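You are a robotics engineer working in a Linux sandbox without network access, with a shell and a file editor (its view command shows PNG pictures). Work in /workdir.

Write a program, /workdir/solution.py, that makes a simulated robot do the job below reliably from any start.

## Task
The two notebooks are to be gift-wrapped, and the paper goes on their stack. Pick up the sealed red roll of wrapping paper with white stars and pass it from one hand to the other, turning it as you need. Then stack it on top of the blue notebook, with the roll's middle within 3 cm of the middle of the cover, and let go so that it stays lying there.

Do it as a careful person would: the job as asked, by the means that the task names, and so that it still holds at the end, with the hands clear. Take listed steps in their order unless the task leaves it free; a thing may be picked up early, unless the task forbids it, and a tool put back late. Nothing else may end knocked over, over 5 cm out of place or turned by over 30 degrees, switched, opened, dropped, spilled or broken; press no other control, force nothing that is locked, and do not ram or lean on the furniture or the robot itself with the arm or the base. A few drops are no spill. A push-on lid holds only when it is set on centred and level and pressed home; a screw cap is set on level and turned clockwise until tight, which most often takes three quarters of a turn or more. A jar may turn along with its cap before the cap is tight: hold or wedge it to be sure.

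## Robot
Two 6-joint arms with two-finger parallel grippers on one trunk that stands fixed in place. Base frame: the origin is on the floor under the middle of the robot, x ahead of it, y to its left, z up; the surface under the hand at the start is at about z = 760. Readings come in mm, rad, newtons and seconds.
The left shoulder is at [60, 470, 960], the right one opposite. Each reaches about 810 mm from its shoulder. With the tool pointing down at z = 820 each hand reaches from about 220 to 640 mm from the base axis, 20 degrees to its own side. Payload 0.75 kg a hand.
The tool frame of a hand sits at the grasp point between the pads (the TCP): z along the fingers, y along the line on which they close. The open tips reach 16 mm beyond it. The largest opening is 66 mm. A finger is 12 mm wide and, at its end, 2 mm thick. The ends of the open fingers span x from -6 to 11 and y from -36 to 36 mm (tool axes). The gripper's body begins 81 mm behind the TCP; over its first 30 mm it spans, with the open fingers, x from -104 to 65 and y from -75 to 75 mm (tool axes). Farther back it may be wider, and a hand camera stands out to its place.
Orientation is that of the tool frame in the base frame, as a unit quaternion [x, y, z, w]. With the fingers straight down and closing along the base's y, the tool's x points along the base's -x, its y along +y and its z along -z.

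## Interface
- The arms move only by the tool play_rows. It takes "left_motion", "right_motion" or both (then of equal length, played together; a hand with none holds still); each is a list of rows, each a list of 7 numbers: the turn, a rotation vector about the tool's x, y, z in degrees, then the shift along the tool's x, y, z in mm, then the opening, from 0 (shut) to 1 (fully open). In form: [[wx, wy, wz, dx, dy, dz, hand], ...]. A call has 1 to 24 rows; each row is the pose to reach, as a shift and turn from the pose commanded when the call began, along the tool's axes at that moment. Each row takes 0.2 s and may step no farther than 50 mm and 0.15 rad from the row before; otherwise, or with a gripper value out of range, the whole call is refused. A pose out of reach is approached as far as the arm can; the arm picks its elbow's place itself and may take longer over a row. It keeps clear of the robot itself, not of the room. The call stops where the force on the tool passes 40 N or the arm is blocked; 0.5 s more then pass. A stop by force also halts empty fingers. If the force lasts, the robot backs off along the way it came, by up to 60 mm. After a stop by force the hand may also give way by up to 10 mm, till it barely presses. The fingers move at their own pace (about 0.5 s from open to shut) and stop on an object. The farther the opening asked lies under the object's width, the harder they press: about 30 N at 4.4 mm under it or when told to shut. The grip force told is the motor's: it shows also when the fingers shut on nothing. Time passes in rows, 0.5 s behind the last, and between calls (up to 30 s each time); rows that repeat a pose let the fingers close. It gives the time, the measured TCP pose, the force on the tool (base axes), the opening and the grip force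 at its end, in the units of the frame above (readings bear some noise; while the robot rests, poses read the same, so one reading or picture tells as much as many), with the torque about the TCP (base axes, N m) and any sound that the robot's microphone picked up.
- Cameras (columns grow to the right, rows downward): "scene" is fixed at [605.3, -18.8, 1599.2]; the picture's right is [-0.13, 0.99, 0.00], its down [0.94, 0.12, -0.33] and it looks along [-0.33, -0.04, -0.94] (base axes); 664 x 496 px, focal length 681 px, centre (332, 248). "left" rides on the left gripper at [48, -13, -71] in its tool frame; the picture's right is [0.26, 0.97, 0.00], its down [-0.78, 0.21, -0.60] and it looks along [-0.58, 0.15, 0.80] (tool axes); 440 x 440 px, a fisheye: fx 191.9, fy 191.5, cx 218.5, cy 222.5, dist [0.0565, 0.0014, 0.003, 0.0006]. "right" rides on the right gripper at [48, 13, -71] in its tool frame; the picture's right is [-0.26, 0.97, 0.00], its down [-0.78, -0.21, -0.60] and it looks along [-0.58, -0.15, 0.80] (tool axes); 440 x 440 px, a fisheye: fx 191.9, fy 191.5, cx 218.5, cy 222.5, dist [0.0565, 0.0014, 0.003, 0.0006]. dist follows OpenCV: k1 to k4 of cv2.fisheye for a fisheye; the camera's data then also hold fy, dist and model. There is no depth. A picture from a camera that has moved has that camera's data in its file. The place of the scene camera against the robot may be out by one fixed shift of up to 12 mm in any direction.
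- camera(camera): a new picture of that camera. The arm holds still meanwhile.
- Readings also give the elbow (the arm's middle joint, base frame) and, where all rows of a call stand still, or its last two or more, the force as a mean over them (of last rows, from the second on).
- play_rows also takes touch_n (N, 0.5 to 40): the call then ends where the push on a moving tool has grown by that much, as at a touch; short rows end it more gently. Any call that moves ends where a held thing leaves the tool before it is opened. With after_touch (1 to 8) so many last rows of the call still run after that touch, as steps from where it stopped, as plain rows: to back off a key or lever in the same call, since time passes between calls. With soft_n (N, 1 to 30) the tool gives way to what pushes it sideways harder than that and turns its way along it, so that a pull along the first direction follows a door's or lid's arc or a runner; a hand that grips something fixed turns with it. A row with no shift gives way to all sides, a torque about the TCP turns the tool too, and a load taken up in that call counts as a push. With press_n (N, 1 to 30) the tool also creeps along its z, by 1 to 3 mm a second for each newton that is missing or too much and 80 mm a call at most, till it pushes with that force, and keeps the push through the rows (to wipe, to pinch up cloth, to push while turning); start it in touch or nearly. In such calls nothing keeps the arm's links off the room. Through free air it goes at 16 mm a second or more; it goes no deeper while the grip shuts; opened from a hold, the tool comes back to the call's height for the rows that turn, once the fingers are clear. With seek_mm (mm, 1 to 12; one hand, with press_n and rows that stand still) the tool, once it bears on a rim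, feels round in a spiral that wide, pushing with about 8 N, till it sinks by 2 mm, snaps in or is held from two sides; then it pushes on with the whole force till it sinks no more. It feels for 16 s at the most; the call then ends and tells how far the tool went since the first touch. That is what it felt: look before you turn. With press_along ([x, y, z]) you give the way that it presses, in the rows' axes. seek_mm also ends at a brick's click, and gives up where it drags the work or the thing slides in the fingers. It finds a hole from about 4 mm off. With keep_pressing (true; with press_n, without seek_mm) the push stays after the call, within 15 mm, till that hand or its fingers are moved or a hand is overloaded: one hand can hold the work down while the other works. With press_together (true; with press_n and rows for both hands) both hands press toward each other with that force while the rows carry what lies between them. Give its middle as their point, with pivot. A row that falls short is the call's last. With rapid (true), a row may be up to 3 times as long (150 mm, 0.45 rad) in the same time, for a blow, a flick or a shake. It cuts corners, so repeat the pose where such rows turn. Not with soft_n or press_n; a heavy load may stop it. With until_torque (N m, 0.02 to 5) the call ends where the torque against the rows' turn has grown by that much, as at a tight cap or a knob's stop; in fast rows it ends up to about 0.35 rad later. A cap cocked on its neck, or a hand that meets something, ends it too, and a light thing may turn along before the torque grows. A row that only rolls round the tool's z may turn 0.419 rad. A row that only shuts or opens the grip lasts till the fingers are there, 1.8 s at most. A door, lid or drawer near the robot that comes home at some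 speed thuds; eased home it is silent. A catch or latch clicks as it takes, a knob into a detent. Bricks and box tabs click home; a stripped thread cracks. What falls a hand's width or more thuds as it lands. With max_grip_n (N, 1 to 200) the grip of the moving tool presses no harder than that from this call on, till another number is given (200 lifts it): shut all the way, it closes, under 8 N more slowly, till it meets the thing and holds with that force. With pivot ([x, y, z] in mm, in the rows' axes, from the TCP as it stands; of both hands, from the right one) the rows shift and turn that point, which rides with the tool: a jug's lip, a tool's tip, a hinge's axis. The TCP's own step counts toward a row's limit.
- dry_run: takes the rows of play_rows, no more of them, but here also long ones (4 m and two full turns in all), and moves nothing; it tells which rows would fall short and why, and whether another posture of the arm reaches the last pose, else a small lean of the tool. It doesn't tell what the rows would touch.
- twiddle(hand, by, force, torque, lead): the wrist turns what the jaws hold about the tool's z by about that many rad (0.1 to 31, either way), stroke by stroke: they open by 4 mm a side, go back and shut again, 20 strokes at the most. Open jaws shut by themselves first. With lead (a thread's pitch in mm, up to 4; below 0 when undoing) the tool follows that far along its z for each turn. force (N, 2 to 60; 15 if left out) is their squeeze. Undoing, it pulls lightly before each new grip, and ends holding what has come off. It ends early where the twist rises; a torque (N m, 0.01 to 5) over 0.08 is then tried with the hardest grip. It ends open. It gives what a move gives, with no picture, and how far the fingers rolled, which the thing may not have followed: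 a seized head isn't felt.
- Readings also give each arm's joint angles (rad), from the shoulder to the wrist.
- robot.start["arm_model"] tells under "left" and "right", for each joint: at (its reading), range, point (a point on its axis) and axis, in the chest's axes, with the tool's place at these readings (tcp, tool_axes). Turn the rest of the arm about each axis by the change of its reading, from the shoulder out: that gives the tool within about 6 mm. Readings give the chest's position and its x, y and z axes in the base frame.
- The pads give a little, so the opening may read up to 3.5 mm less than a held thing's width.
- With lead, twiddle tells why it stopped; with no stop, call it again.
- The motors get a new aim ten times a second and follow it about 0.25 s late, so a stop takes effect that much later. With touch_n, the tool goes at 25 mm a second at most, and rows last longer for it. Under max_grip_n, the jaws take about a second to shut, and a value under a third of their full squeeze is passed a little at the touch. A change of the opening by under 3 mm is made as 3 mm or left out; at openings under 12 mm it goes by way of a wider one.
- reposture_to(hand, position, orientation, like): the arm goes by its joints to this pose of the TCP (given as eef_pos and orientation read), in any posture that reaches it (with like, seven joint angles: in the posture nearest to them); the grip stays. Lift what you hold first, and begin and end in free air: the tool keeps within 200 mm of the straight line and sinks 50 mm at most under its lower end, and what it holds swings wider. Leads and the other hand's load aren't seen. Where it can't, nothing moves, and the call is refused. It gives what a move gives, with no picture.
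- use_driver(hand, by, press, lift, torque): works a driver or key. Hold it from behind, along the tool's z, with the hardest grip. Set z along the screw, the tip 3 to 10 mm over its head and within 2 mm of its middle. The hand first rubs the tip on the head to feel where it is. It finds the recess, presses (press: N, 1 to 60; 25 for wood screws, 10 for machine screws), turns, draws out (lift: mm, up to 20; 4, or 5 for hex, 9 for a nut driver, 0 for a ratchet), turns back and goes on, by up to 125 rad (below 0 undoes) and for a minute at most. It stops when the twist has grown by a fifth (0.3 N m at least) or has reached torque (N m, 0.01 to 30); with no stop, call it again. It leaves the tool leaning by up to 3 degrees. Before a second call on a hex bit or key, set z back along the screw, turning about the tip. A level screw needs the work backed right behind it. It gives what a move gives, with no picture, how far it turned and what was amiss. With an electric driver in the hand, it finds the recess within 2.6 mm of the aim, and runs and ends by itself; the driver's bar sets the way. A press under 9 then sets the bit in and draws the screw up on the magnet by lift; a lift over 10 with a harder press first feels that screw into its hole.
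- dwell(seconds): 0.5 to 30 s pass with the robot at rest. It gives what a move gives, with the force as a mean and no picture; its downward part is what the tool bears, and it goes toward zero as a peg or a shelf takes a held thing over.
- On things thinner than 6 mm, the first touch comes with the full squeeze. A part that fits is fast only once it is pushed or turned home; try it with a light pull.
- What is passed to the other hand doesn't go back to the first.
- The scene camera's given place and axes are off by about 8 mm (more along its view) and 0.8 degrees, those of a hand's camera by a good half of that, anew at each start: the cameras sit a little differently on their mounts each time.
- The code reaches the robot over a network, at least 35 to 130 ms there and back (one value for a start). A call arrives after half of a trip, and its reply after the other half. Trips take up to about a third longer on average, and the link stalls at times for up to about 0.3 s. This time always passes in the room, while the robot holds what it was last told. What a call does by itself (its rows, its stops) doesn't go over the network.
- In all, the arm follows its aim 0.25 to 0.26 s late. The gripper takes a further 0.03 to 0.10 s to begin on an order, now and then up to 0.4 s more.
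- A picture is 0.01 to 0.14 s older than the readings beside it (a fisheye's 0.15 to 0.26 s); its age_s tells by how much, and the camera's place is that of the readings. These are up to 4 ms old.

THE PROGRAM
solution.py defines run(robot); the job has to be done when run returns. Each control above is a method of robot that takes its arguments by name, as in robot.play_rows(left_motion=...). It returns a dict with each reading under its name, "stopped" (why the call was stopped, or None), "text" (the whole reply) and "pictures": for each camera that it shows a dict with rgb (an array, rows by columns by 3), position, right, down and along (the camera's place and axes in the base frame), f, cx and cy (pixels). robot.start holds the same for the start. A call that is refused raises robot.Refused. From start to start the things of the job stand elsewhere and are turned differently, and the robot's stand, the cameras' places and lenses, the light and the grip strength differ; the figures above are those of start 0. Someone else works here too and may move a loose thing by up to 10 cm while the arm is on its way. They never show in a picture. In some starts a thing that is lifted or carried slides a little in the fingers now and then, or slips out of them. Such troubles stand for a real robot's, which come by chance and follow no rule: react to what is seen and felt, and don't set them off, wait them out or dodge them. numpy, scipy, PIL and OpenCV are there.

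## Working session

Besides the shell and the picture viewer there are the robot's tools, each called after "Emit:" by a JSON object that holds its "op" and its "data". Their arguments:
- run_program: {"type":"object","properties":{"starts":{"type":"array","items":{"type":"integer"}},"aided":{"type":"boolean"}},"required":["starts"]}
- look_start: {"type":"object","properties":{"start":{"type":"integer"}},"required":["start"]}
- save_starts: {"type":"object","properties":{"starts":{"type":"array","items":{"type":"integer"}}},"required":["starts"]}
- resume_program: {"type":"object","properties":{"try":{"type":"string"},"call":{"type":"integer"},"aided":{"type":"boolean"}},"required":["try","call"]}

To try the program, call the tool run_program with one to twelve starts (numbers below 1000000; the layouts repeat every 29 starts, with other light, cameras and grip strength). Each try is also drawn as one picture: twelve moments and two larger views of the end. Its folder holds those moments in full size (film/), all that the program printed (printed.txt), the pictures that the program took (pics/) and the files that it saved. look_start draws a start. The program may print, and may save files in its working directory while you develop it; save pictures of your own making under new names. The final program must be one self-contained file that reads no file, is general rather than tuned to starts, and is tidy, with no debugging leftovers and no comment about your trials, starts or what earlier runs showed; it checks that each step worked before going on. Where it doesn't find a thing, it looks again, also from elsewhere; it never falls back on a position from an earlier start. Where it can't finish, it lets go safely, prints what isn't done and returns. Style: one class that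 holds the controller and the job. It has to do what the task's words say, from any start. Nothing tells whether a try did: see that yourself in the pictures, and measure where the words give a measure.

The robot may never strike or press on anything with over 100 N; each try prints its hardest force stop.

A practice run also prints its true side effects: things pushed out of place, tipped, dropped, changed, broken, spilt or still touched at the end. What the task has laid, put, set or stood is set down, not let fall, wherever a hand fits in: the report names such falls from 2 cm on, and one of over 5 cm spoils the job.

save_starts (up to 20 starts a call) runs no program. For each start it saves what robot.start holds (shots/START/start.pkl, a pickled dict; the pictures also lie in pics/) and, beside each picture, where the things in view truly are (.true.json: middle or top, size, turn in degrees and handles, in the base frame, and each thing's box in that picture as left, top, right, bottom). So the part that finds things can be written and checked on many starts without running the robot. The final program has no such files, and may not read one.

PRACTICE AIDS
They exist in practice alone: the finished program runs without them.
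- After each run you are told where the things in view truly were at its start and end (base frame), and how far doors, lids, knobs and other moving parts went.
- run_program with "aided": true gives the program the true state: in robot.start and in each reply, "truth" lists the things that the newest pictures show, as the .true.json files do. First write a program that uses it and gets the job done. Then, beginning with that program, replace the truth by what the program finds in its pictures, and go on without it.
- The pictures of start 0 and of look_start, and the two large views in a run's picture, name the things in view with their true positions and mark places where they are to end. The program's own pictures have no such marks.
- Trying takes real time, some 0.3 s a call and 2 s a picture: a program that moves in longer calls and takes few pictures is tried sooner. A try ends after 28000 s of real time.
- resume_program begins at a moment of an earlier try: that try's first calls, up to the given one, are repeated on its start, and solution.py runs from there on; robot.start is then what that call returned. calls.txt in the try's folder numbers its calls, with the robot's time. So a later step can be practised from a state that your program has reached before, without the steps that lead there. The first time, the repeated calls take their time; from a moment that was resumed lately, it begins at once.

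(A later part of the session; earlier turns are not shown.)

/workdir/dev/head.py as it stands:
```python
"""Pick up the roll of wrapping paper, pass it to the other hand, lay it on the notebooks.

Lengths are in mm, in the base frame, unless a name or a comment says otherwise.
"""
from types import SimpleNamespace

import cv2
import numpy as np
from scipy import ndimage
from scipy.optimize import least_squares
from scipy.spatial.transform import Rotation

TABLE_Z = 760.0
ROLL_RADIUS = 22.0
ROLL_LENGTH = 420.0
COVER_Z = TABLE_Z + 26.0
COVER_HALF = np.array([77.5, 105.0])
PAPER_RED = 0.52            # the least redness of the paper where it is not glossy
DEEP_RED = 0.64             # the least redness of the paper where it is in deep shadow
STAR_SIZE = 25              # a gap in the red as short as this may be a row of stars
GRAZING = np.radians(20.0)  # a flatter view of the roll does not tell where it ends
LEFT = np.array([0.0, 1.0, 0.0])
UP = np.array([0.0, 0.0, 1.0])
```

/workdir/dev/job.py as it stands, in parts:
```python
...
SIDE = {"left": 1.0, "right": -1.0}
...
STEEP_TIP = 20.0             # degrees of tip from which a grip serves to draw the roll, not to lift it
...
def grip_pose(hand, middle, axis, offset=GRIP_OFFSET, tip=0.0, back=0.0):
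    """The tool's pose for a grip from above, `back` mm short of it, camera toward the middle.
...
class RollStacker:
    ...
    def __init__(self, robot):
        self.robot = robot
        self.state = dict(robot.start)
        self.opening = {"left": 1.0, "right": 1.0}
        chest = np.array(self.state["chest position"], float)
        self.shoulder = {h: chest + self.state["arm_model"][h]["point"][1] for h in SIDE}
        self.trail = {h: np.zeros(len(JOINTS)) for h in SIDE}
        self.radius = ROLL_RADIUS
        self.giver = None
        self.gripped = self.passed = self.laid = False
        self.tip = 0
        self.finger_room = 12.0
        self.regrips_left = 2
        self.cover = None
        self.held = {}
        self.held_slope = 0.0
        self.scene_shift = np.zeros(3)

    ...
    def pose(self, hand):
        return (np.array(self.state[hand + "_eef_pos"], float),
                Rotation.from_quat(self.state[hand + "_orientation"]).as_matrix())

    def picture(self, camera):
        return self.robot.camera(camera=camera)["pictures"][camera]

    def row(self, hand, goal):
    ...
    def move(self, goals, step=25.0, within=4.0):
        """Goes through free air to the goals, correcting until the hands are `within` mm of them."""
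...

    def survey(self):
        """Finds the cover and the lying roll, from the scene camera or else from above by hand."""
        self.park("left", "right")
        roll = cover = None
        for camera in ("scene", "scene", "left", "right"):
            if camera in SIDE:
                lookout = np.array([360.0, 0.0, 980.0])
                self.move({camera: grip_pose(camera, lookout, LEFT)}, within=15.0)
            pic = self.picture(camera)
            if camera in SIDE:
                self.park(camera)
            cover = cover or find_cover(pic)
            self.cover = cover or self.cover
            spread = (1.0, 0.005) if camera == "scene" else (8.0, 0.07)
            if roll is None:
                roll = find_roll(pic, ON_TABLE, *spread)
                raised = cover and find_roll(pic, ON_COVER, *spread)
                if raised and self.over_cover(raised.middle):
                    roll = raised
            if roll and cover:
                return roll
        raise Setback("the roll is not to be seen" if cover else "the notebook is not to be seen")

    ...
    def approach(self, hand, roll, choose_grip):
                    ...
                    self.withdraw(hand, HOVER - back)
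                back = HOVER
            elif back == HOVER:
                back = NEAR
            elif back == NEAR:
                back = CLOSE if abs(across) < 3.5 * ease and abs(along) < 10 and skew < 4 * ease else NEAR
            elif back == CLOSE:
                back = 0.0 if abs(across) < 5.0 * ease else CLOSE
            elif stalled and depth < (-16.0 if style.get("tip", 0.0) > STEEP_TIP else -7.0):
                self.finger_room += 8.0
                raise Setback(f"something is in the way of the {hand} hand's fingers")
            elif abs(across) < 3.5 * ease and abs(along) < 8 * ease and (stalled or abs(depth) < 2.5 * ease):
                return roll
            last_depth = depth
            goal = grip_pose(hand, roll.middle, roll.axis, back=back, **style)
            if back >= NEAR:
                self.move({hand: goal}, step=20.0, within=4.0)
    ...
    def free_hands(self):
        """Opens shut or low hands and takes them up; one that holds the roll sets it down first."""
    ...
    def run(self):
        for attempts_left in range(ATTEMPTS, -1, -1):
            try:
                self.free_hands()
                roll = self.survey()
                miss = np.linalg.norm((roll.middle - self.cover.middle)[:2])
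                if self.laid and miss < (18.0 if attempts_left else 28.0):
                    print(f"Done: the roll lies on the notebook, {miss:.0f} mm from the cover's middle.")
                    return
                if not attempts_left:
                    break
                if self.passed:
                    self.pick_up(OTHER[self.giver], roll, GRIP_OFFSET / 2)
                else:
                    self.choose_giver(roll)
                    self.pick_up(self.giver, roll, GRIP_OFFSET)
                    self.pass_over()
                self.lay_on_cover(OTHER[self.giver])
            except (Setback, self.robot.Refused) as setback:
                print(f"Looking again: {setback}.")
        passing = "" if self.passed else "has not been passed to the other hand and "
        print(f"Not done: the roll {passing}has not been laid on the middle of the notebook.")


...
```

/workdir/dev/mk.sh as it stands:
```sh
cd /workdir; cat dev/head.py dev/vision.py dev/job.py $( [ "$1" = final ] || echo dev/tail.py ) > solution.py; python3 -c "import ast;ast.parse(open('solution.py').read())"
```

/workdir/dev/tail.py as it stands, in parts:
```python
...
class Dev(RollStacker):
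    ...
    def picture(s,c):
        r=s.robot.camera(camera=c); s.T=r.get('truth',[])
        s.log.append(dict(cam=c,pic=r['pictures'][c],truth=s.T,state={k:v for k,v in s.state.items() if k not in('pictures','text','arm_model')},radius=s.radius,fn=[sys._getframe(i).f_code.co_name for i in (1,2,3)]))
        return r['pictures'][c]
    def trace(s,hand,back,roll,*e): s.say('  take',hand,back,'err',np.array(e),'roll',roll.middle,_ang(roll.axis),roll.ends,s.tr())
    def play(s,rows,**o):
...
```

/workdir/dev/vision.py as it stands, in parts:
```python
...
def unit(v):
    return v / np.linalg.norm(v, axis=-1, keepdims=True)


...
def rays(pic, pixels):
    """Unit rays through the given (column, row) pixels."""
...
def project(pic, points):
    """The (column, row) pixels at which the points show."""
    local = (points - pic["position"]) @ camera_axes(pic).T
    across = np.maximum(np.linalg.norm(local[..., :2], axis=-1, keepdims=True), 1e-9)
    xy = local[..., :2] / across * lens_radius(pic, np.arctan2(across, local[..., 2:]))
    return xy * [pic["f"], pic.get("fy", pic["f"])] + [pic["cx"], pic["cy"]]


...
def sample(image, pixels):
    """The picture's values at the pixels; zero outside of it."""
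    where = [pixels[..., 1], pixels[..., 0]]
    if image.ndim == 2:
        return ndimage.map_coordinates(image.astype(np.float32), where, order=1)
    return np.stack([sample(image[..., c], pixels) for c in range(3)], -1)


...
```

```bash
cd /workdir && python3 - <<'EOF'
def rep(a,b):
    global s
    assert s.count(a)==1,a
    s=s.replace(a,b)
p='/workdir/dev/head.py'; s=open(p).read()
rep('''LEFT = np''','''FINGERTIP = np.array([9.6, 32.2, 16.0])  # the corner of a fully open finger, in tool axes
FINGER_EDGES = np.array([[3.6, 4.9, -15.3], [-6.4, -0.6, -1.3]])  # the edges that leave this corner
LEFT = np''')
open(p,'w').write(s)
p='/workdir/dev/vision.py'; s=open(p).read()
s=s.rstrip('\n')+'''


def corner_scores(rgb, spots, edges):
    """How well a dark corner, with these two edges leaving it, fits the picture at each spot."""
    scores = []
    for edge, other in (edges, edges[::-1]):
        inward = unit(other - (other @ unit(edge)) * unit(edge))
        line = spots[:, None] + np.linspace(0.12, 1.0, 8)[:, None] * edge
        inside, outside = (sample(rgb.max(-1), line + way * 1.3 * inward) for way in (1, -1))
        scores.append(((outside - inside) / (outside + inside + 20)).mean(-1))
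    return np.min(scores, 0) + 0.25 * np.max(scores, 0)


def find_mount_error(pics, position, axes):
    """How far a hand's camera sits from its given place (tool axes), or None.

    The pictures show the open fingertips; the last one was taken with the tool at this pose.
    """
    pic, window = pics[-1], np.mgrid[-30:31, -30:31].reshape(2, -1).T
    blocks, targets = [], []
    for mirror in ([1, -1, 1], [1, 1, 1]):
        tip = position + axes @ (FINGERTIP * mirror)
        pixel = project(pic, tip)
        edges = project(pic, tip + (FINGER_EDGES * mirror) @ axes.T) - pixel
        scores = np.mean([corner_scores(p["rgb"], pixel + window, edges) for p in pics], 0)
        if scores.max() < 0.3:
            return None
        ray = rays(pic, pixel + window[scores.argmax()])
        blocks.append(np.eye(3) - np.outer(ray, ray))
        targets.append(blocks[-1] @ (tip - pic["position"]))
    shift, misfit = np.linalg.lstsq(np.vstack(blocks), np.hstack(targets), rcond=None)[:2]
    return axes.T @ shift if misfit[0] < 4.0 and np.linalg.norm(shift) < 28.0 else None
'''
open(p,'w').write(s)
p='/workdir/dev/job.py'; s=open(p).read()
rep('''        self.radius = ROLL_RADIUS
        self.giver = None
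''','''        self.mount_error = {}
        self.radius = ROLL_RADIUS
        self.giver = None
''')
rep('''        return self.robot.camera(camera=camera)["pictures"][camera]
''','''        pic = dict(self.robot.camera(camera=camera)["pictures"][camera])
        if camera in self.mount_error:
            pic["position"] = pic["position"] + self.pose(camera)[1] @ self.mount_error[camera]
        return pic
''')
rep('''    def survey(self):
''','''    def align_cameras(self):
        """Finds where the hands' cameras truly sit, from the open fingertips over the table."""
        pics = {h: [] for h in SIDE}
        for x, y, z in ((440.0, 200.0, 980.0), (400.0, 270.0, 950.0), (480.0, 150.0, 950.0), (380.0, 150.0, 950.0)):
            hands = [h for h in SIDE if h not in self.mount_error]
            if not hands:
                return
            self.opening.update(left=1.0, right=1.0)
            self.move({h: grip_pose(h, np.array([x, SIDE[h] * y, z]), LEFT) for h in hands}, within=30.0)
            for hand in hands:
                pics[hand].append(self.picture(hand))
                error = find_mount_error(pics[hand], *self.pose(hand)) if len(pics[hand]) > 1 else None
                if error is not None:
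                    self.mount_error[hand] = error
        self.mount_error = {h: self.mount_error.get(h, np.zeros(3)) for h in SIDE}

    def survey(self):
''')
rep('''                self.free_hands()
''','''                self.free_hands()
                self.align_cameras()
''')
rep('''depth < (-16.0 if style.get("tip", 0.0) > STEEP_TIP else -7.0):''','''depth < -14.0:''')
open(p,'w').write(s)
p='/workdir/dev/tail.py'; s=open(p).read()
rep('''        r=s.robot.camera(camera=c); s.T=r.get('truth',[])
        s.log.append(dict(cam=c,pic=r['pictures'][c],''','''        r=s.robot.camera(camera=c); s.T=r.get('truth',[]); pic=dict(r['pictures'][c])
        if c in s.mount_error: pic['position']=pic['position']+s.pose(c)[1]@s.mount_error[c]
        s.log.append(dict(cam=c,pic=pic,''')
rep('''        return r['pictures'][c]
''','''        return pic
    def align_cameras(s):
        n=len(s.log); super().align_cameras()
        if len(s.log)>n: print('mount',s.mount_error,len(s.log)-n)
''')
open(p,'w').write(s)
EOF
cat > dev/tips4.py <<'EOF'
exec(open('dev/head.py').read()+open('dev/vision.py').read())
import pickle,glob,time
np.set_printoptions(precision=1,suppress=True,linewidth=200); A=[]
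for d in sorted(glob.glob('shots/*/start.pkl'),key=lambda s:int(s.split('/')[1])):
    S=pickle.load(open(d,'rb'))
    for h in ('left','right'):
        t=time.time(); e=find_mount_error([S['pictures'][h]],np.array(S[h+'_eef_pos']),Rotation.from_quat(S[h+'_orientation']).as_matrix()); t=time.time()-t
        print(e,end=' ')
        if e is not None: A.append(e)
print('\n',np.mean(A,0),np.std(A,0),t)
EOF
python3 dev/tips4.py; sh dev/mk.sh; python3 -c "print([(n,n%29) for n in (1057,1051,1020,1026,7,1063,1073,1075,1078,1082)])"
```

```text
None [ 0.  -3.4  3.9] [ 0.2  1.6 -0.1] [ 0.3 -7.  -4.3] [ 9.  -1.  -6.2] [-1.  -2.7  0. ] [-1.3  0.2  8.2] [2.9 0.8 1.9] [ 2.3 -2.3  0.1] [ 0.  -0.5  0.3] [-6.8  3.2  1.8] [ 1.1  1.2 -1.7] [0.3 3.7 9. ] [-0.2  4.9  2.2] [  8.6  -1.  -12.5] [-0.7  2.3  2. ] [ 3.5 -2.1 -5.7] [-4.4 -1.3  8.5] [ 2.7 -2.5 -3.7] [-4.3  2.8  1.6] None None [2.6 6.9 6.1] [ 1.3  2.9 -7.2] [-0.7  1.3 -0.3] [-0.4 -1.2 -0.3] [-1.4  2.5  2.3] [ 2.8 -0.9 -2.1] [ 1.1  0.7 -6.9] [ 1.4 -3.9 -2.7] [-3.5 -3.2  0.2] [-3.9  0.6  3.7] [-1.   0.2  6.7] [-5.8  3.  -0.7] [0.6 0.6 1.5] [-1.5 -1.2  3.6] [-1.2  0.6  4. ] [ 1.1 -0.6 -4.2] [ 4.   0.6 -4.2] [1.  0.8 2.8] 
 [0.2 0.2 0.2] [3.2 2.6 4.7] 0.047731637954711914
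[(1057, 13), (1051, 7), (1020, 5), (1026, 11), (7, 7), (1063, 19), (1073, 0), (1075, 2), (1078, 5), (1082, 9)]
```

Emit:
{"op": "run_program", "data": {"starts": [1057,1051,1020,1026,7,1063,1075,1082], "aided": true}}

```text
start 1057: the program ran to its end; ended at 77 s after 67 calls; force stops 0; side effects: none; picture: runs/019_start1057/film.png
truly, at the start (base frame, mm): sealed wrapping paper roll middle [292.0, 140.0, 782.0], turned -90.0 degrees; notebook middle [450.0, 99.0, 779.0], turned 0.0 degrees; notebook middle [450.0, 99.0, 766.0], turned 0.0 degrees; punch ram middle [710.0, 220.0, 793.0], slid to -0.0 (shut 0.0, open 10.0); punch lever middle [724.0, 220.0, 809.0], turned to -0.0 degrees (shut 0.0, open 12.0); bonbon charm middle [554.0, -90.0, 763.0], turned -117.0 degrees; circle punch middle [731.0, 220.0, 782.0], turned -90.0 degrees; paper strip middle [720.0, 150.0, 760.0], its own corners [[648.0, 186.0, 760.0], [643.0, 127.0, 760.0], [792.0, 113.0, 760.0], [797.0, 173.0, 760.0]], 100% lying open
truly, at the end (base frame, mm): sealed wrapping paper roll middle [451.0, 99.0, 808.0], turned -89.0 degrees; notebook middle [450.0, 99.0, 779.0], turned 0.0 degrees; notebook middle [450.0, 99.0, 766.0], turned 0.0 degrees; striped card middle [625.0, -446.0, 760.0], its own corners [[475.0, -336.0, 760.0], [473.0, -550.0, 760.0], [770.0, -554.0, 760.0], [772.0, -339.0, 760.0]], 100% lying open; ruler middle [664.0, -455.0, 761.0], turned -91.0 degrees; bonbon charm middle [554.0, -90.0, 763.0], turned -117.0 degrees; graphite pencil middle [707.0, -413.0, 764.0], turned 106.0 degrees
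truly, parts that move: punch ram slides from 0 (shut) to 10 (open) mm: -0 at the start, -0 to -0 on the way, -0 at the end; punch lever turns from 0 (shut) to 12 (open) degrees: -0 at the start, -0 to -0 on the way, -0 at the end
mount {'left': array([12. , -2. , -8.7]), 'right': array([-1.1, -5.6,  3.3])} 4
Done: the roll lies on the notebook, 0 mm from the cover's middle.

start 1051: the program ran to its end; ended at 89 s after 79 calls; force stops 0; side effects: none; picture: runs/019_start1051/film.png
truly, at the start (base frame, mm): sealed wrapping paper roll middle [306.0, 103.0, 782.0], turned -90.0 degrees; notebook middle [450.0, 57.0, 779.0], turned 0.0 degrees; notebook middle [450.0, 57.0, 766.0], turned 0.0 degrees; bonbon charm middle [554.0, -133.0, 763.0], turned -117.0 degrees; punch ram middle [710.0, 220.0, 793.0], slid to -0.0 (shut 0.0, open 10.0); punch lever middle [724.0, 220.0, 809.0], turned to -0.0 degrees (shut 0.0, open 12.0); circle punch middle [731.0, 220.0, 782.0], turned -90.0 degrees; paper strip middle [720.0, 150.0, 760.0], its own corners [[648.0, 186.0, 760.0], [643.0, 127.0, 760.0], [792.0, 114.0, 760.0], [797.0, 173.0, 760.0]], 100% lying open
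truly, at the end (base frame, mm): sealed wrapping paper roll middle [449.0, 58.0, 808.0], turned -89.0 degrees; notebook middle [450.0, 57.0, 779.0], turned 0.0 degrees; striped card middle [625.0, -445.0, 760.0], its own corners [[475.0, -336.0, 760.0], [473.0, -550.0, 760.0], [770.0, -554.0, 760.0], [772.0, -339.0, 760.0]], 100% lying open; bonbon charm middle [554.0, -133.0, 763.0], turned -117.0 degrees; notebook middle [450.0, 57.0, 766.0], turned 0.0 degrees; ruler middle [664.0, -455.0, 761.0], turned -91.0 degrees; graphite pencil middle [707.0, -413.0, 764.0], turned 106.0 degrees
truly, parts that move: punch ram slides from 0 (shut) to 10 (open) mm: -0 at the start, -0 to -0 on the way, -0 at the end; punch lever turns from 0 (shut) to 12 (open) degrees: -0 at the start, -0 to -0 on the way, -0 at the end
mount {'left': array([ 2.8,  8.2, -0.3]), 'right': array([ 1.8, -1.7,  6.7])} 4
Done: the roll lies on the notebook, 3 mm from the cover's middle.

start 1020: the program ran to its end; ended at 73 s after 69 calls; force stops 0; side effects: none; picture: runs/019_start1020/film.png
truly, at the start (base frame, mm): sealed wrapping paper roll middle [235.0, 46.0, 782.0], turned -90.0 degrees; notebook middle [372.0, 30.0, 779.0], turned 0.0 degrees; notebook middle [372.0, 30.0, 766.0], turned 0.0 degrees; bonbon charm middle [476.0, -160.0, 763.0], turned -117.0 degrees; punch ram middle [710.0, 320.0, 793.0], slid to -0.0 (shut 0.0, open 10.0); punch lever middle [724.0, 320.0, 809.0], turned to -0.0 degrees (shut 0.0, open 12.0); paper strip middle [720.0, 250.0, 760.0], its own corners [[648.0, 286.0, 760.0], [643.0, 227.0, 760.0], [792.0, 214.0, 760.0], [797.0, 273.0, 760.0]], 100% lying open; circle punch middle [731.0, 320.0, 782.0], turned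 -90.0 degrees
truly, at the end (base frame, mm): sealed wrapping paper roll middle [376.0, 27.0, 808.0], turned -89.0 degrees; notebook middle [372.0, 30.0, 779.0], turned 0.0 degrees; bonbon charm middle [476.0, -160.0, 763.0], turned -117.0 degrees; striped card middle [625.0, -345.0, 760.0], its own corners [[475.0, -236.0, 760.0], [473.0, -450.0, 760.0], [770.0, -454.0, 760.0], [772.0, -239.0, 760.0]], 100% lying open; notebook middle [372.0, 30.0, 766.0], turned 0.0 degrees; ruler middle [664.0, -355.0, 761.0], turned -91.0 degrees; paper burnisher middle [552.0, -685.0, 763.0], turned -4.0 degrees
truly, parts that move: punch ram slides from 0 (shut) to 10 (open) mm: -0 at the start, -0 to -0 on the way, -0 at the end; punch lever turns from 0 (shut) to 12 (open) degrees: -0 at the start, -0 to -0 on the way, -0 at the end
mount {'left': array([-1.9,  0.8, -1.7]), 'right': array([-10.2,  -7.3,  10. ])} 4
Done: the roll lies on the notebook, 4 mm from the cover's middle.

start 1026: the program ran to its end; ended at 75 s after 72 calls; force stops 0; side effects: none; picture: runs/019_start1026/film.png
truly, at the start (base frame, mm): sealed wrapping paper roll middle [225.0, -37.0, 782.0], turned -90.0 degrees; notebook middle [382.0, -70.0, 779.0], turned 0.0 degrees; notebook middle [382.0, -70.0, 766.0], turned 0.0 degrees; bonbon charm middle [486.0, -260.0, 763.0], turned -117.0 degrees; striped card middle [625.0, -446.0, 760.0], its own corners [[475.0, -336.0, 760.0], [473.0, -550.0, 760.0], [770.0, -554.0, 760.0], [772.0, -339.0, 760.0]], 100% lying open; paper strip middle [720.0, 150.0, 760.0], its own corners [[648.0, 186.0, 760.0], [643.0, 127.0, 760.0], [792.0, 113.0, 760.0], [797.0, 173.0, 760.0]], 100% lying open; punch ram middle [710.0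, 220.0, 793.0], slid to -0.0 (shut 0.0, open 10.0); ruler middle [664.0, -455.0, 761.0], turned -91.0 degrees; punch lever middle [724.0, 220.0, 809.0], turned to -0.0 degrees (shut 0.0, open 12.0); graphite pencil middle [707.0, -413.0, 764.0], turned 106.0 degrees; circle punch middle [731.0, 220.0, 782.0], turned -90.0 degrees
truly, at the end (base frame, mm): sealed wrapping paper roll middle [381.0, -69.0, 808.0], turned -88.0 degrees; notebook middle [382.0, -70.0, 779.0], turned 0.0 degrees; bonbon charm middle [486.0, -260.0, 763.0], turned -117.0 degrees; notebook middle [382.0, -70.0, 766.0], turned 0.0 degrees; striped card middle [625.0, -446.0, 760.0], its own corners [[475.0, -336.0, 760.0], [473.0, -550.0, 760.0], [770.0, -554.0, 760.0], [772.0, -339.0, 760.0]], 100% lying open; ruler middle [664.0, -455.0, 761.0], turned -91.0 degrees; graphite pencil middle [707.0, -413.0, 764.0], turned 106.0 degrees
truly, parts that move: punch ram slides from 0 (shut) to 10 (open) mm: -0 at the start, -0 to -0 on the way, -0 at the end; punch lever turns from 0 (shut) to 12 (open) degrees: -0 at the start, -0 to -0 on the way, -0 at the end
mount {'left': array([ 0.3, -0.1,  2.3]), 'right': array([-2.4,  3.4,  0.7])} 4
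Done: the roll lies on the notebook, 1 mm from the cover's middle.

start 7: the program ran to its end; ended at 83 s after 75 calls; force stops 0; side effects: none; picture: runs/019_start7/film.png
truly, at the start (base frame, mm): sealed wrapping paper roll middle [306.0, 103.0, 782.0], turned -90.0 degrees; notebook middle [450.0, 57.0, 779.0], turned 0.0 degrees; notebook middle [450.0, 57.0, 766.0], turned 0.0 degrees; bonbon charm middle [554.0, -133.0, 763.0], turned -117.0 degrees; punch ram middle [710.0, 220.0, 793.0], slid to -0.0 (shut 0.0, open 10.0); punch lever middle [724.0, 220.0, 809.0], turned to -0.0 degrees (shut 0.0, open 12.0)
truly, at the end (base frame, mm): sealed wrapping paper roll middle [448.0, 60.0, 808.0], turned -87.0 degrees; notebook middle [450.0, 57.0, 779.0], turned 0.0 degrees; striped card middle [625.0, -446.0, 760.0], its own corners [[475.0, -336.0, 760.0], [473.0, -550.0, 760.0], [770.0, -554.0, 760.0], [772.0, -339.0, 760.0]], 100% lying open; bonbon charm middle [554.0, -133.0, 763.0], turned -117.0 degrees; notebook middle [450.0, 57.0, 766.0], turned 0.0 degrees; ruler middle [664.0, -455.0, 761.0], turned -91.0 degrees; graphite pencil middle [707.0, -413.0, 764.0], turned 106.0 degrees
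truly, parts that move: punch ram slides from 0 (shut) to 10 (open) mm: -0 at the start, -0 to -0 on the way, -0 at the end; punch lever turns from 0 (shut) to 12 (open) degrees: -0 at the start, -0 to -0 on the way, -0 at the end
mount {'left': array([  9.2,  -1.7, -11.8]), 'right': array([-0.2,  1.9,  1.8])} 4
Done: the roll lies on the notebook, 4 mm from the cover's middle.

start 1063: the program ran to its end; ended at 66 s after 63 calls; force stops 0; side effects: none; picture: runs/019_start1063/film.png
truly, at the start (base frame, mm): sealed wrapping paper roll middle [252.0, 24.0, 782.0], turned -90.0 degrees; notebook middle [373.0, -20.0, 779.0], turned 0.0 degrees; bonbon charm middle [477.0, -210.0, 763.0], turned -117.0 degrees; notebook middle [373.0, -20.0, 766.0], turned 0.0 degrees; striped card middle [625.0, -396.0, 760.0], its own corners [[475.0, -286.0, 760.0], [473.0, -500.0, 760.0], [770.0, -504.0, 760.0], [772.0, -289.0, 760.0]], 100% lying open; ruler middle [664.0, -405.0, 761.0], turned -91.0 degrees; graphite pencil middle [707.0, -363.0, 764.0], turned 106.0 degrees; punch ram middle [710.0, 270.0, 793.0], slid to -0.0 (shut 0.0, open 10.0); punch lever middle [724.0, 270.0, 809.0], turned to -0.0 degrees (shut 0.0, open 12.0); paper strip middle [720.0, 200.0, 760.0], its own corners [[648.0, 236.0, 760.0], [643.0, 177.0, 760.0], [792.0, 163.0, 760.0], [797.0, 223.0, 760.0]], 100% lying open; navy pencil middle [778.0, -144.0, 763.0], turned -151.0 degrees; circle punch middle [731.0, 270.0, 782.0], turned -90.0 degrees; coloured pencil middle [789.0, -147.0, 763.0], turned -151.0 degrees; coloured pencil middle [796.0, -152.0, 763.0], turned -151.0 degrees; coloured pencil middle [804.0, -156.0, 763.0], turned -151.0 degrees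; magenta pencil middle [810.0, -161.0, 763.0], turned -151.0 degrees
truly, at the end (base frame, mm): sealed wrapping paper roll middle [369.0, -21.0, 808.0], turned -88.0 degrees; notebook middle [373.0, -20.0, 779.0], turned 0.0 degrees; bonbon charm middle [477.0, -210.0, 763.0], turned -117.0 degrees; striped card middle [625.0, -396.0, 760.0], its own corners [[475.0, -286.0, 760.0], [473.0, -500.0, 760.0], [770.0, -504.0, 760.0], [772.0, -289.0, 760.0]], 100% lying open; notebook middle [373.0, -20.0, 766.0], turned 0.0 degrees; ruler middle [664.0, -405.0, 761.0], turned -91.0 degrees; graphite pencil middle [707.0, -363.0, 764.0], turned 106.0 degrees
truly, parts that move: punch ram slides from 0 (shut) to 10 (open) mm: -0 at the start, -0 to -0 on the way, -0 at the end; punch lever turns from 0 (shut) to 12 (open) degrees: -0 at the start, -0 to -0 on the way, -0 at the end
mount {'left': array([-4.7, -1.8, 10.6]), 'right': array([ 7.8,  2.7, -3. ])} 4
Done: the roll lies on the notebook, 2 mm from the cover's middle.

start 1075: the program ran to its end; ended at 81 s after 75 calls; force stops 0; side effects: none; picture: runs/019_start1075/film.png
truly, at the start (base frame, mm): sealed wrapping paper roll middle [328.0, 40.0, 782.0], turned -90.0 degrees; notebook middle [500.0, 148.0, 779.0], turned 0.0 degrees; notebook middle [500.0, 148.0, 766.0], turned 0.0 degrees; punch ram middle [760.0, 270.0, 793.0], slid to -0.0 (shut 0.0, open 10.0); punch lever middle [774.0, 270.0, 809.0], turned to -0.0 degrees (shut 0.0, open 12.0); bonbon charm middle [604.0, -42.0, 763.0], turned -117.0 degrees; circle punch middle [781.0, 270.0, 782.0], turned -90.0 degrees; paper strip middle [770.0, 200.0, 760.0], its own corners [[698.0, 236.0, 760.0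], [693.0, 177.0, 760.0], [842.0, 163.0, 760.0], [847.0, 223.0, 760.0]], 100% lying open
truly, at the end (base frame, mm): sealed wrapping paper roll middle [507.0, 154.0, 808.0], turned -85.0 degrees; notebook middle [500.0, 148.0, 779.0], turned 0.0 degrees; notebook middle [500.0, 148.0, 766.0], turned 0.0 degrees; striped card middle [675.0, -396.0, 760.0], its own corners [[525.0, -286.0, 760.0], [523.0, -500.0, 760.0], [820.0, -504.0, 760.0], [822.0, -289.0, 760.0]], 100% lying open; ruler middle [714.0, -405.0, 761.0], turned -91.0 degrees
truly, parts that move: punch ram slides from 0 (shut) to 10 (open) mm: -0 at the start, -0 to -0 on the way, -0 at the end; punch lever turns from 0 (shut) to 12 (open) degrees: -0 at the start, -0 to -0 on the way, -0 at the end
mount {'left': array([-6.7,  1.8,  1.3]), 'right': array([ 4.1,  0.5, -5.4])} 4
Done: the roll lies on the notebook, 8 mm from the cover's middle.

start 1082: the program ran to its end; ended at 76 s after 74 calls; force stops 0; side effects: none; picture: runs/019_start1082/film.png
truly, at the start (base frame, mm): sealed wrapping paper roll middle [220.0, 21.0, 782.0], turned -90.0 degrees; notebook middle [410.0, 30.0, 779.0], turned 0.0 degrees; notebook middle [410.0, 30.0, 766.0], turned 0.0 degrees; bonbon charm middle [514.0, -160.0, 763.0], turned -117.0 degrees; punch ram middle [710.0, 320.0, 793.0], slid to -0.0 (shut 0.0, open 10.0); punch lever middle [724.0, 320.0, 809.0], turned to -0.0 degrees (shut 0.0, open 12.0); paper strip middle [720.0, 250.0, 760.0], its own corners [[648.0, 286.0, 760.0], [643.0, 227.0, 760.0], [792.0, 213.0, 760.0], [797.0, 273.0, 760.0]], 100% lying open; striped card middle [625.0, -346.0, 760.0], its own corners [[475.0, -236.0, 760.0], [473.0,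 -450.0, 760.0], [770.0, -454.0, 760.0], [772.0, -239.0, 760.0]], 100% lying open; circle punch middle [731.0, 320.0, 782.0], turned -90.0 degrees
truly, at the end (base frame, mm): sealed wrapping paper roll middle [404.0, 22.0, 808.0], turned -87.0 degrees; notebook middle [410.0, 30.0, 779.0], turned 0.0 degrees; bonbon charm middle [514.0, -160.0, 763.0], turned -117.0 degrees; striped card middle [625.0, -346.0, 760.0], its own corners [[475.0, -236.0, 760.0], [473.0, -450.0, 760.0], [770.0, -454.0, 760.0], [772.0, -239.0, 760.0]], 100% lying open; ruler middle [664.0, -355.0, 761.0], turned -91.0 degrees; notebook middle [410.0, 30.0, 766.0], turned 0.0 degrees; paper burnisher middle [551.0, -685.0, 763.0], turned -4.0 degrees; graphite pencil middle [707.0, -313.0, 764.0], turned 106.0 degrees
truly, parts that move: punch ram slides from 0 (shut) to 10 (open) mm: -0 at the start, -0 to -0 on the way, -0 at the end; punch lever turns from 0 (shut) to 12 (open) degrees: -0 at the start, -0 to -0 on the way, -0 at the end
mount {'left': array([-5.7,  1.9, 13.1]), 'right': array([-7. , -2.6,  5.3])} 4
Done: the roll lies on the notebook, 10 mm from the cover's middle.
```

```bash
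cd /workdir && python3 dev/sum.py 019 2>&1 | tail -60; wc -l dev/*.py solution.py; cat dev/mk.sh
```

```text
019_start7 takes 10 [] 22.2:r o37 y-1 z2 l25 w37 F31 | 43.7:l o-45 y1 z2 l25 w36 F32
      end: 83.0 scene ['164.7', '4.3', '3.2']
019_start1020 takes 8 [] 20.5:r o36 y-0 z3 l26 w37 F28 | 35.8:l o-42 y0 z3 l25 w36 F30
      end: 73.1 scene ['114.4', '6.8', '0.4', '4.4']
019_start1026 takes 9 ['18', '18', '18'] 21.4:l o-38 y0 z6 l25 w38 F33 | 37.1:r o37 y-1 z2 l24 w36 F33
      end: 74.7 scene ['147.9', '1.4', '4.6']
019_start1051 takes 10 [] 24.4:r o35 y-0 z4 l25 w36 F32 | 43.3:l o-45 y1 z1 l25 w35 F33
      end: 88.7 scene ['152.9', '19.9', '0.8', '3.5']
019_start1057 takes 8 [] 23.1:r o36 y-1 z4 l25 w37 F27 | 40.9:l o-38 y1 z2 l25 w36 F28 | 55.8:l o-38 y0 z-0 l29 w37 F28
      end: 77.2 scene ['189.9', '2.6', '1.1']
019_start1063 takes 8 [] 18.5:l o-36 y1 z4 l25 w37 F33 | 32.0:r o42 y-1 z2 l25 w36 F34
      end: 66.4 scene ['112.0', '1.8', '1.1']
019_start1075 takes 9 [] 20.4:r o37 y-0 z3 l25 w37 F24 | 37.3:l o-42 y1 z1 l25 w36 F24
      end: 81.1 scene ['239.6', '6.6', '1.8', '6.7']
019_start1082 takes 10 ['18', '18', '18'] 21.1:r o37 y0 z5 l26 w39 F22 | 37.2:l o-48 y0 z2 l24 w36 F23
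      end: 76.4 scene ['152.4', '5.9', '7.4']
    35 dev/e1.py
    33 dev/e2.py
    22 dev/e3.py
    22 dev/e4.py
    18 dev/e5.py
    55 dev/fault.py
    25 dev/head.py
   539 dev/job.py
   428 dev/job_v1.py
   509 dev/job_v3.py
    51 dev/lib.py
     7 dev/mont.py
    39 dev/ov.py
    20 dev/sum.py
    14 dev/t1.py
    22 dev/t10.py
    22 dev/t11.py
    17 dev/t2.py
    23 dev/t3.py
    13 dev/t4.py
    15 dev/t5.py
    29 dev/t6.py
    14 dev/t7.py
    12 dev/t8.py
    11 dev/t9.py
    51 dev/tail.py
    14 dev/tips0.py
    43 dev/tips1.py
    27 dev/tips2.py
    15 dev/tips3.py
    10 dev/tips4.py
   299 dev/vision.py
   267 dev/vision_v2.py
   263 dev/vision_v3.py
   264 dev/vision_v4.py
   272 dev/vision_v5.py
    13 dev/why.py
   914 solution.py
  4447 total
cd /workdir; cat dev/head.py dev/vision.py dev/job.py $( [ "$1" = final ] || echo dev/tail.py ) > solution.py; python3 -c "import ast;ast.parse(open('solution.py').read())"
```

```bash
cd /workdir && cat dev/head.py dev/vision.py
```

```text
"""Pick up the roll of wrapping paper, pass it to the other hand, lay it on the notebooks.

Lengths are in mm, in the base frame, unless a name or a comment says otherwise.
"""
from types import SimpleNamespace

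import cv2
import numpy as np
from scipy import ndimage
from scipy.optimize import least_squares
from scipy.spatial.transform import Rotation

TABLE_Z = 760.0
ROLL_RADIUS = 22.0
ROLL_LENGTH = 420.0
COVER_Z = TABLE_Z + 26.0
COVER_HALF = np.array([77.5, 105.0])
PAPER_RED = 0.52            # the least redness of the paper where it is not glossy
DEEP_RED = 0.64             # the least redness of the paper where it is in deep shadow
STAR_SIZE = 25              # a gap in the red as short as this may be a row of stars
GRAZING = np.radians(20.0)  # a flatter view of the roll does not tell where it ends
FINGERTIP = np.array([9.6, 32.2, 16.0])  # the corner of a fully open finger, in tool axes
FINGER_EDGES = np.array([[3.6, 4.9, -15.3], [-6.4, -0.6, -1.3]])  # the edges that leave this corner
LEFT = np.array([0.0, 1.0, 0.0])
UP = np.array([0.0, 0.0, 1.0])


# ---------------------------------------------------------------- cameras

def unit(v):
    return v / np.linalg.norm(v, axis=-1, keepdims=True)


def camera_axes(pic):
    return np.array([pic["right"], pic["down"], pic["along"]], float)


def lens_radius(pic, angle):
    """Distance from the picture's centre, in focal lengths, of a ray at this angle."""
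    if pic.get("model") != "fisheye":
        return np.tan(np.minimum(angle, 1.5))
    return angle * (1 + sum(k * angle ** (2 * i + 2) for i, k in enumerate(pic["dist"])))


def rays(pic, pixels):
    """Unit rays through the given (column, row) pixels."""
    xy = (pixels - [pic["cx"], pic["cy"]]) / [pic["f"], pic.get("fy", pic["f"])]
    radius = np.maximum(np.linalg.norm(xy, axis=-1, keepdims=True), 1e-9)
    angles = np.linspace(0, 1.5, 3000)
    angle = np.interp(radius, lens_radius(pic, angles), angles)
    return unit(np.concatenate([xy / radius * np.sin(angle), np.cos(angle)], -1) @ camera_axes(pic))


def project(pic, points):
    """The (column, row) pixels at which the points show."""
    local = (points - pic["position"]) @ camera_axes(pic).T
    across = np.maximum(np.linalg.norm(local[..., :2], axis=-1, keepdims=True), 1e-9)
    xy = local[..., :2] / across * lens_radius(pic, np.arctan2(across, local[..., 2:]))
    return xy * [pic["f"], pic.get("fy", pic["f"])] + [pic["cx"], pic["cy"]]


def at_height(pic, directions, z):
    """Where rays from the camera meet the level plane at height z."""
    eye = np.asarray(pic["position"], float)
    return eye + directions * (z - eye[2]) / np.minimum(directions[..., 2:], -1e-3)


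def sample(image, pixels):
    """The picture's values at the pixels; zero outside of it."""
    where = [pixels[..., 1], pixels[..., 0]]
    if image.ndim == 2:
        return ndimage.map_coordinates(image.astype(np.float32), where, order=1)
    return np.stack([sample(image[..., c], pixels) for c in range(3)], -1)


# ---------------------------------------------------------------- finding things

def channels(rgb):
    return cv2.split(cv2.GaussianBlur(rgb.astype(np.float32), (0, 0), 0.8))


def redness(rgb):
    """How red each pixel is; zero on the black robot, even where the paper casts its colour on it."""
    r, g, b = channels(rgb)
    red = (r - np.maximum(g, b)) / (r + 25)
    lit = np.percentile(r[red > PAPER_RED], 75) if red.max() > PAPER_RED else 0.0
    return np.where((r < lit / 3) & (red < DEEP_RED), 0.0, red)


def paper_share(rgb):
    """The redness on a scale from 0, the pink table, to 1, the paper; gloss lies in between."""
    r, g, _ = channels(rgb)
    red = redness(rgb)
    pink = (red <= PAPER_RED) & (r > 90) & (r - g > 30)
    table = np.median(red[pink]) if pink.any() else 0.0
    return (red - table) / (np.median(red[red > PAPER_RED]) - table)


def blue_mask(rgb):
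    r, g, b = channels(rgb)
    return ((b - r > 0.3 * (b + 50)) & (b - g > 0.15 * (b + 30))).astype(np.uint8)


def is_background(colours):
    """True for what is too bright or too blue to be a part of the black robot."""
    return (colours.max(-1) > 85) | (colours[..., 2] - colours[..., 0] > 35)


def blobs(mask, thickness, least_area):
    """The thick patches of a mask, largest first."""
    disc = cv2.getStructuringElement(cv2.MORPH_ELLIPSE, (thickness, thickness))
    labels, count = ndimage.label(mask)
    core = np.bincount(labels[cv2.morphologyEx(mask, cv2.MORPH_OPEN, disc) > 0], minlength=count + 1)
    return [labels == k for k in np.argsort(-core) if k and core[k] >= least_area]


def outline(pic, mask):
    """Sub-pixel points on a patch's outline, their outward normals and the colours beyond."""
    mask = ndimage.binary_fill_holes(mask)
    rows, cols = np.nonzero(mask & ~ndimage.binary_erosion(mask))
    soft = cv2.GaussianBlur(mask.astype(np.float32), (0, 0), 2.5)
    normals = -unit(np.stack([g[rows, cols] for g in np.gradient(soft)[::-1]], -1) + 1e-9)
    points = np.stack([cols, rows], -1) + normals
    steps = np.arange(-4, 4.1, 0.5)
    profile = sample(pic["rgb"], points[:, None] + steps[:, None] * normals[:, None])
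    inside, beyond = profile[:, :3].mean(1), profile[:, -3:].mean(1)
    contrast = (inside - beyond)[:, None]
    share = ((profile - beyond[:, None]) * contrast).sum(-1) / ((contrast ** 2).sum(-1) + 1)
    share[profile[..., 1] > np.maximum(inside, beyond)[:, 1:2] + 40] = 0
    shift = np.clip(share, 0, 1).sum(1) * 0.5 - 4.25
    return points + shift[:, None] * normals, normals, beyond


def patch_rays(pic, mask):
    return rays(pic, np.argwhere(mask)[::11, ::-1].astype(float))


def straight_edge(directions, inward, weights, body, pixel):
    """The plane through the camera that holds most outline rays and leaves the body on one side.

    Returns its normal and which of the rays it holds.
    """
    if np.count_nonzero(weights) < 20:
        return UP, np.zeros(len(directions), bool)
    first, second = np.random.default_rng(0).choice(len(directions), (2, 600), p=weights / weights.sum())
    normals = unit(np.cross(directions[first], directions[second]) + 1e-12)
    normals *= np.sign((normals * inward[first]).sum(-1, keepdims=True))
    agree = (np.abs(normals @ directions.T) < pixel) & (normals @ inward.T > 0.95) & (weights > 0)
    cut_off = (normals @ body.T < -2 * pixel).mean(1)
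    best = (agree @ weights * np.exp(-cut_off / 0.06)).argmax()
    return normals[best], agree[best]


def roll_ends(pic, point, axis, radius):
    """How far the roll shows along its axis either way, and whether it is seen to end there."""
    toward = np.asarray(pic["position"], float) - point
    foot = toward @ axis
    reach = np.clip((np.linalg.norm(toward - foot * axis) - radius) / np.tan(GRAZING), 20.0, 700.0)
    toward = unit(toward - foot * axis)
    turns = np.radians(np.linspace(-52, 52, 9))[:, None]
    ring = radius * (np.cos(turns) * toward + np.sin(turns) * np.cross(axis, toward))
    along = foot + np.arange(-reach, reach)
    pixels = project(pic, point + along[:, None, None] * axis + ring)
    surely = (sample(redness(pic["rgb"]), pixels) > PAPER_RED).mean(1) > 0.3
    share = np.sort(sample(paper_share(pic["rgb"]), pixels), axis=1)[:, -3]
    likely = (share > 0.45) | ndimage.binary_closing(share > 0.45, np.ones(STAR_SIZE))
    shown = np.nonzero(ndimage.binary_propagation(ndimage.binary_opening(surely, np.ones(5)), mask=likely))[0]
    if len(shown) < 20:
        return None
    bright = is_background(sample(pic["rgb"], pixels))
    ends = []
    for index, way in ((shown[0], -1), (shown[-1], 1)):
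        before, after = (np.clip(index + way * np.arange(*span), 0, len(along) - 1)
                         for span in ((-9, -3), (4, 16)))
        sharp = share[before].mean() - share[after].mean() > 0.35 and share[after].mean() < 0.3
        ends.append((along[index], sharp and bright[after].mean() > 0.85))
    return ends


def share_on_roll(pic, mask, point, axis):
    """The share of a patch whose rays pass the roll's axis closely enough to meet it."""
    gaps = unit(np.cross(patch_rays(pic, mask), axis)) @ (point - pic["position"])
    return np.mean(np.abs(gaps) < 1.25 * ROLL_RADIUS)


def fit_roll(pic, mask, height, height_sd, slope_sd, radius):
    """Fits a cylinder to a red patch; returns a point on its axis and its direction, or None.

    Outline that borders on something dark may be a finger's, and counts for less.
    """
    eye = np.asarray(pic["position"], float)
    points, normals, beyond = outline(pic, mask)
    weights = np.where(is_background(beyond), 1.0, 0.4) * beyond.any(-1)
    directions = rays(pic, points)
    tangents = rays(pic, points + normals[:, ::-1] * [1, -1])
    inward = unit(np.cross(directions, tangents) + 1e-12)
    inward *= np.sign(((rays(pic, points - normals) - directions) * inward).sum(-1, keepdims=True))
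    body, pixel = patch_rays(pic, mask), 1 / pic["f"]
    one, on_one = straight_edge(directions, inward, weights, body, pixel)
    _, on_other = straight_edge(directions, inward, weights * (inward @ one < -0.6), body, pixel)
    if on_one.sum() < 25 or (on_other.sum() < 15 and height_sd > 10):
        return None
    on_edge = on_one | (on_other if on_other.sum() >= 15 else False)
    edge, side = directions[on_edge], np.where(on_one[on_edge], 1.0, -1.0)
    flat = unit(np.cross(one, UP))
    across = np.cross(UP, flat)
    seed = at_height(pic, unit(edge.mean(0)), min(height, eye[2] - 60))

    def cylinder(x):
        return seed + x[0] * across + x[1] * UP, unit(flat + x[2] * across + x[3] * UP)

    def edge_misfit(x):
        point, axis = cylinder(x)
        planes = unit(np.cross(edge, axis))
        planes *= np.sign(planes @ one)[:, None] * side[:, None]
        distance = np.linalg.norm(np.cross(point - eye, axis)) / np.linalg.norm(np.cross(edge, axis), axis=1)
        return (planes @ (point - eye) - radius) / distance / pixel

    def misfit(x):
        point, axis = cylinder(x)
        return np.append(edge_misfit(x) * 8 / np.sqrt(len(edge)),
                         [(point[2] - height) / height_sd, axis[2] / slope_sd])

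    x = least_squares(misfit, np.zeros(4), x_scale=[10, 10, 0.05, 0.05]).x
    good = np.sqrt(np.mean(edge_misfit(x) ** 2)) < 4.5 and share_on_roll(pic, mask, *cylinder(x)) > 0.85
    return cylinder(x) if good else None


def find_roll(pic, height, height_sd, slope_sd, radius=ROLL_RADIUS):
    """The roll in a picture, or None; its axis is expected at about this height and level.

    The result has the axis (pointing left), the middle, and `ends`: how many ends are seen.
    With none, `slack` tells how far the true middle may lie from this one along the axis.
    """
    patches = blobs((redness(pic["rgb"]) > PAPER_RED).astype(np.uint8), 9, 250)
    for patch in patches[:3]:
        fit = fit_roll(pic, patch, height, height_sd, slope_sd, radius)
        if fit is None:
            continue
        whole = patch.copy()
        for piece in patches:
            if share_on_roll(pic, piece, *fit) > 0.9:
                whole |= piece
        point, axis = fit_roll(pic, whole, height, height_sd, slope_sd, radius) or fit
        axis = axis if axis[1] >= 0 else -axis
        ends = roll_ends(pic, point, axis, radius)
        if ends is None:
            continue
        (low, low_seen), (high, high_seen) = ends
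        slack = (ROLL_LENGTH - (high - low)) / 2
        if slack < -0.08 * ROLL_LENGTH or (low_seen and high_seen and slack > 0.08 * ROLL_LENGTH):
            continue
        middle = (low + high) / 2 + slack * (int(low_seen) - int(high_seen))
        seen = int(low_seen) + int(high_seen)
        return SimpleNamespace(middle=point + middle * axis, axis=axis, ends=seen,
                               slack=0.0 if seen else max(slack, 0.0))
    return None


def find_cover(pic):
    """The blue cover in a picture (its middle and the direction of its long side), or None."""
    patches = blobs(blue_mask(pic["rgb"]), 7, 150)
    spots = [at_height(pic, patch_rays(pic, p), COVER_Z)[:, :2] for p in patches]
    for core in spots[:3]:
        near = [k for k, s in enumerate(spots)
                if np.linalg.norm(s.mean(0) - core.mean(0)) < 2 * COVER_HALF[1]]
        points, normals, beyond = outline(pic, np.any([patches[k] for k in near], 0))
        r, g, b = beyond.T
        table = (r > 70) & (r > 1.15 * g) & (b > 0.45 * r)
        edge = at_height(pic, rays(pic, points[table]), COVER_Z)[:, :2]
        inner = np.vstack([spots[k] for k in near])
        if len(edge) < 60:
            continue

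        def outside(x, where):
            c, s = np.cos(x[2]), np.sin(x[2])
            local = (where - x[:2]) @ np.array([[c, -s], [s, c]])
            return local, np.abs(local) - COVER_HALF

        def misfit(x):
            return np.append(outside(x, edge)[1].max(1), np.maximum(outside(x, inner[::4])[1].max(1) - 3, 0))

        centre, _, degrees = cv2.minAreaRect(inner.astype(np.float32))
        best = min((least_squares(misfit, [*centre, np.radians(degrees + turn)], loss="soft_l1",
                                  f_scale=2, x_scale=[10, 10, 0.1]) for turn in (0, 90)), key=lambda f: f.cost)
        gaps = np.abs(outside(best.x, edge)[1])
        if (gaps < 6).sum(0).min() < 20 or np.mean(gaps.min(1) < 8) < 0.75:
            continue
        long_side = np.array([-np.sin(best.x[2]), np.cos(best.x[2]), 0.0])
        return SimpleNamespace(middle=np.append(best.x[:2], COVER_Z),
                               axis=long_side if long_side[1] >= 0 else -long_side)
    return None


def corner_scores(rgb, spots, edges):
    """How well a dark corner, with these two edges leaving it, fits the picture at each spot."""
    scores = []
    for edge, other in (edges, edges[::-1]):
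        inward = unit(other - (other @ unit(edge)) * unit(edge))
        line = spots[:, None] + np.linspace(0.12, 1.0, 8)[:, None] * edge
        inside, outside = (sample(rgb.max(-1), line + way * 1.3 * inward) for way in (1, -1))
        scores.append(((outside - inside) / (outside + inside + 20)).mean(-1))
    return np.min(scores, 0) + 0.25 * np.max(scores, 0)


def find_mount_error(pics, position, axes):
    """How far a hand's camera sits from its given place (tool axes), or None.

    The pictures show the open fingertips; the last one was taken with the tool at this pose.
    """
    pic, window = pics[-1], np.mgrid[-30:31, -30:31].reshape(2, -1).T
    blocks, targets = [], []
    for mirror in ([1, -1, 1], [1, 1, 1]):
        tip = position + axes @ (FINGERTIP * mirror)
        pixel = project(pic, tip)
        edges = project(pic, tip + (FINGER_EDGES * mirror) @ axes.T) - pixel
        scores = np.mean([corner_scores(p["rgb"], pixel + window, edges) for p in pics], 0)
        if scores.max() < 0.3:
            return None
        ray = rays(pic, pixel + window[scores.argmax()])
        blocks.append(np.eye(3) - np.outer(ray, ray))
        targets.append(blocks[-1] @ (tip - pic["position"]))
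    shift, misfit = np.linalg.lstsq(np.vstack(blocks), np.hstack(targets), rcond=None)[:2]
    return axes.T @ shift if misfit[0] < 4.0 and np.linalg.norm(shift) < 28.0 else None
```

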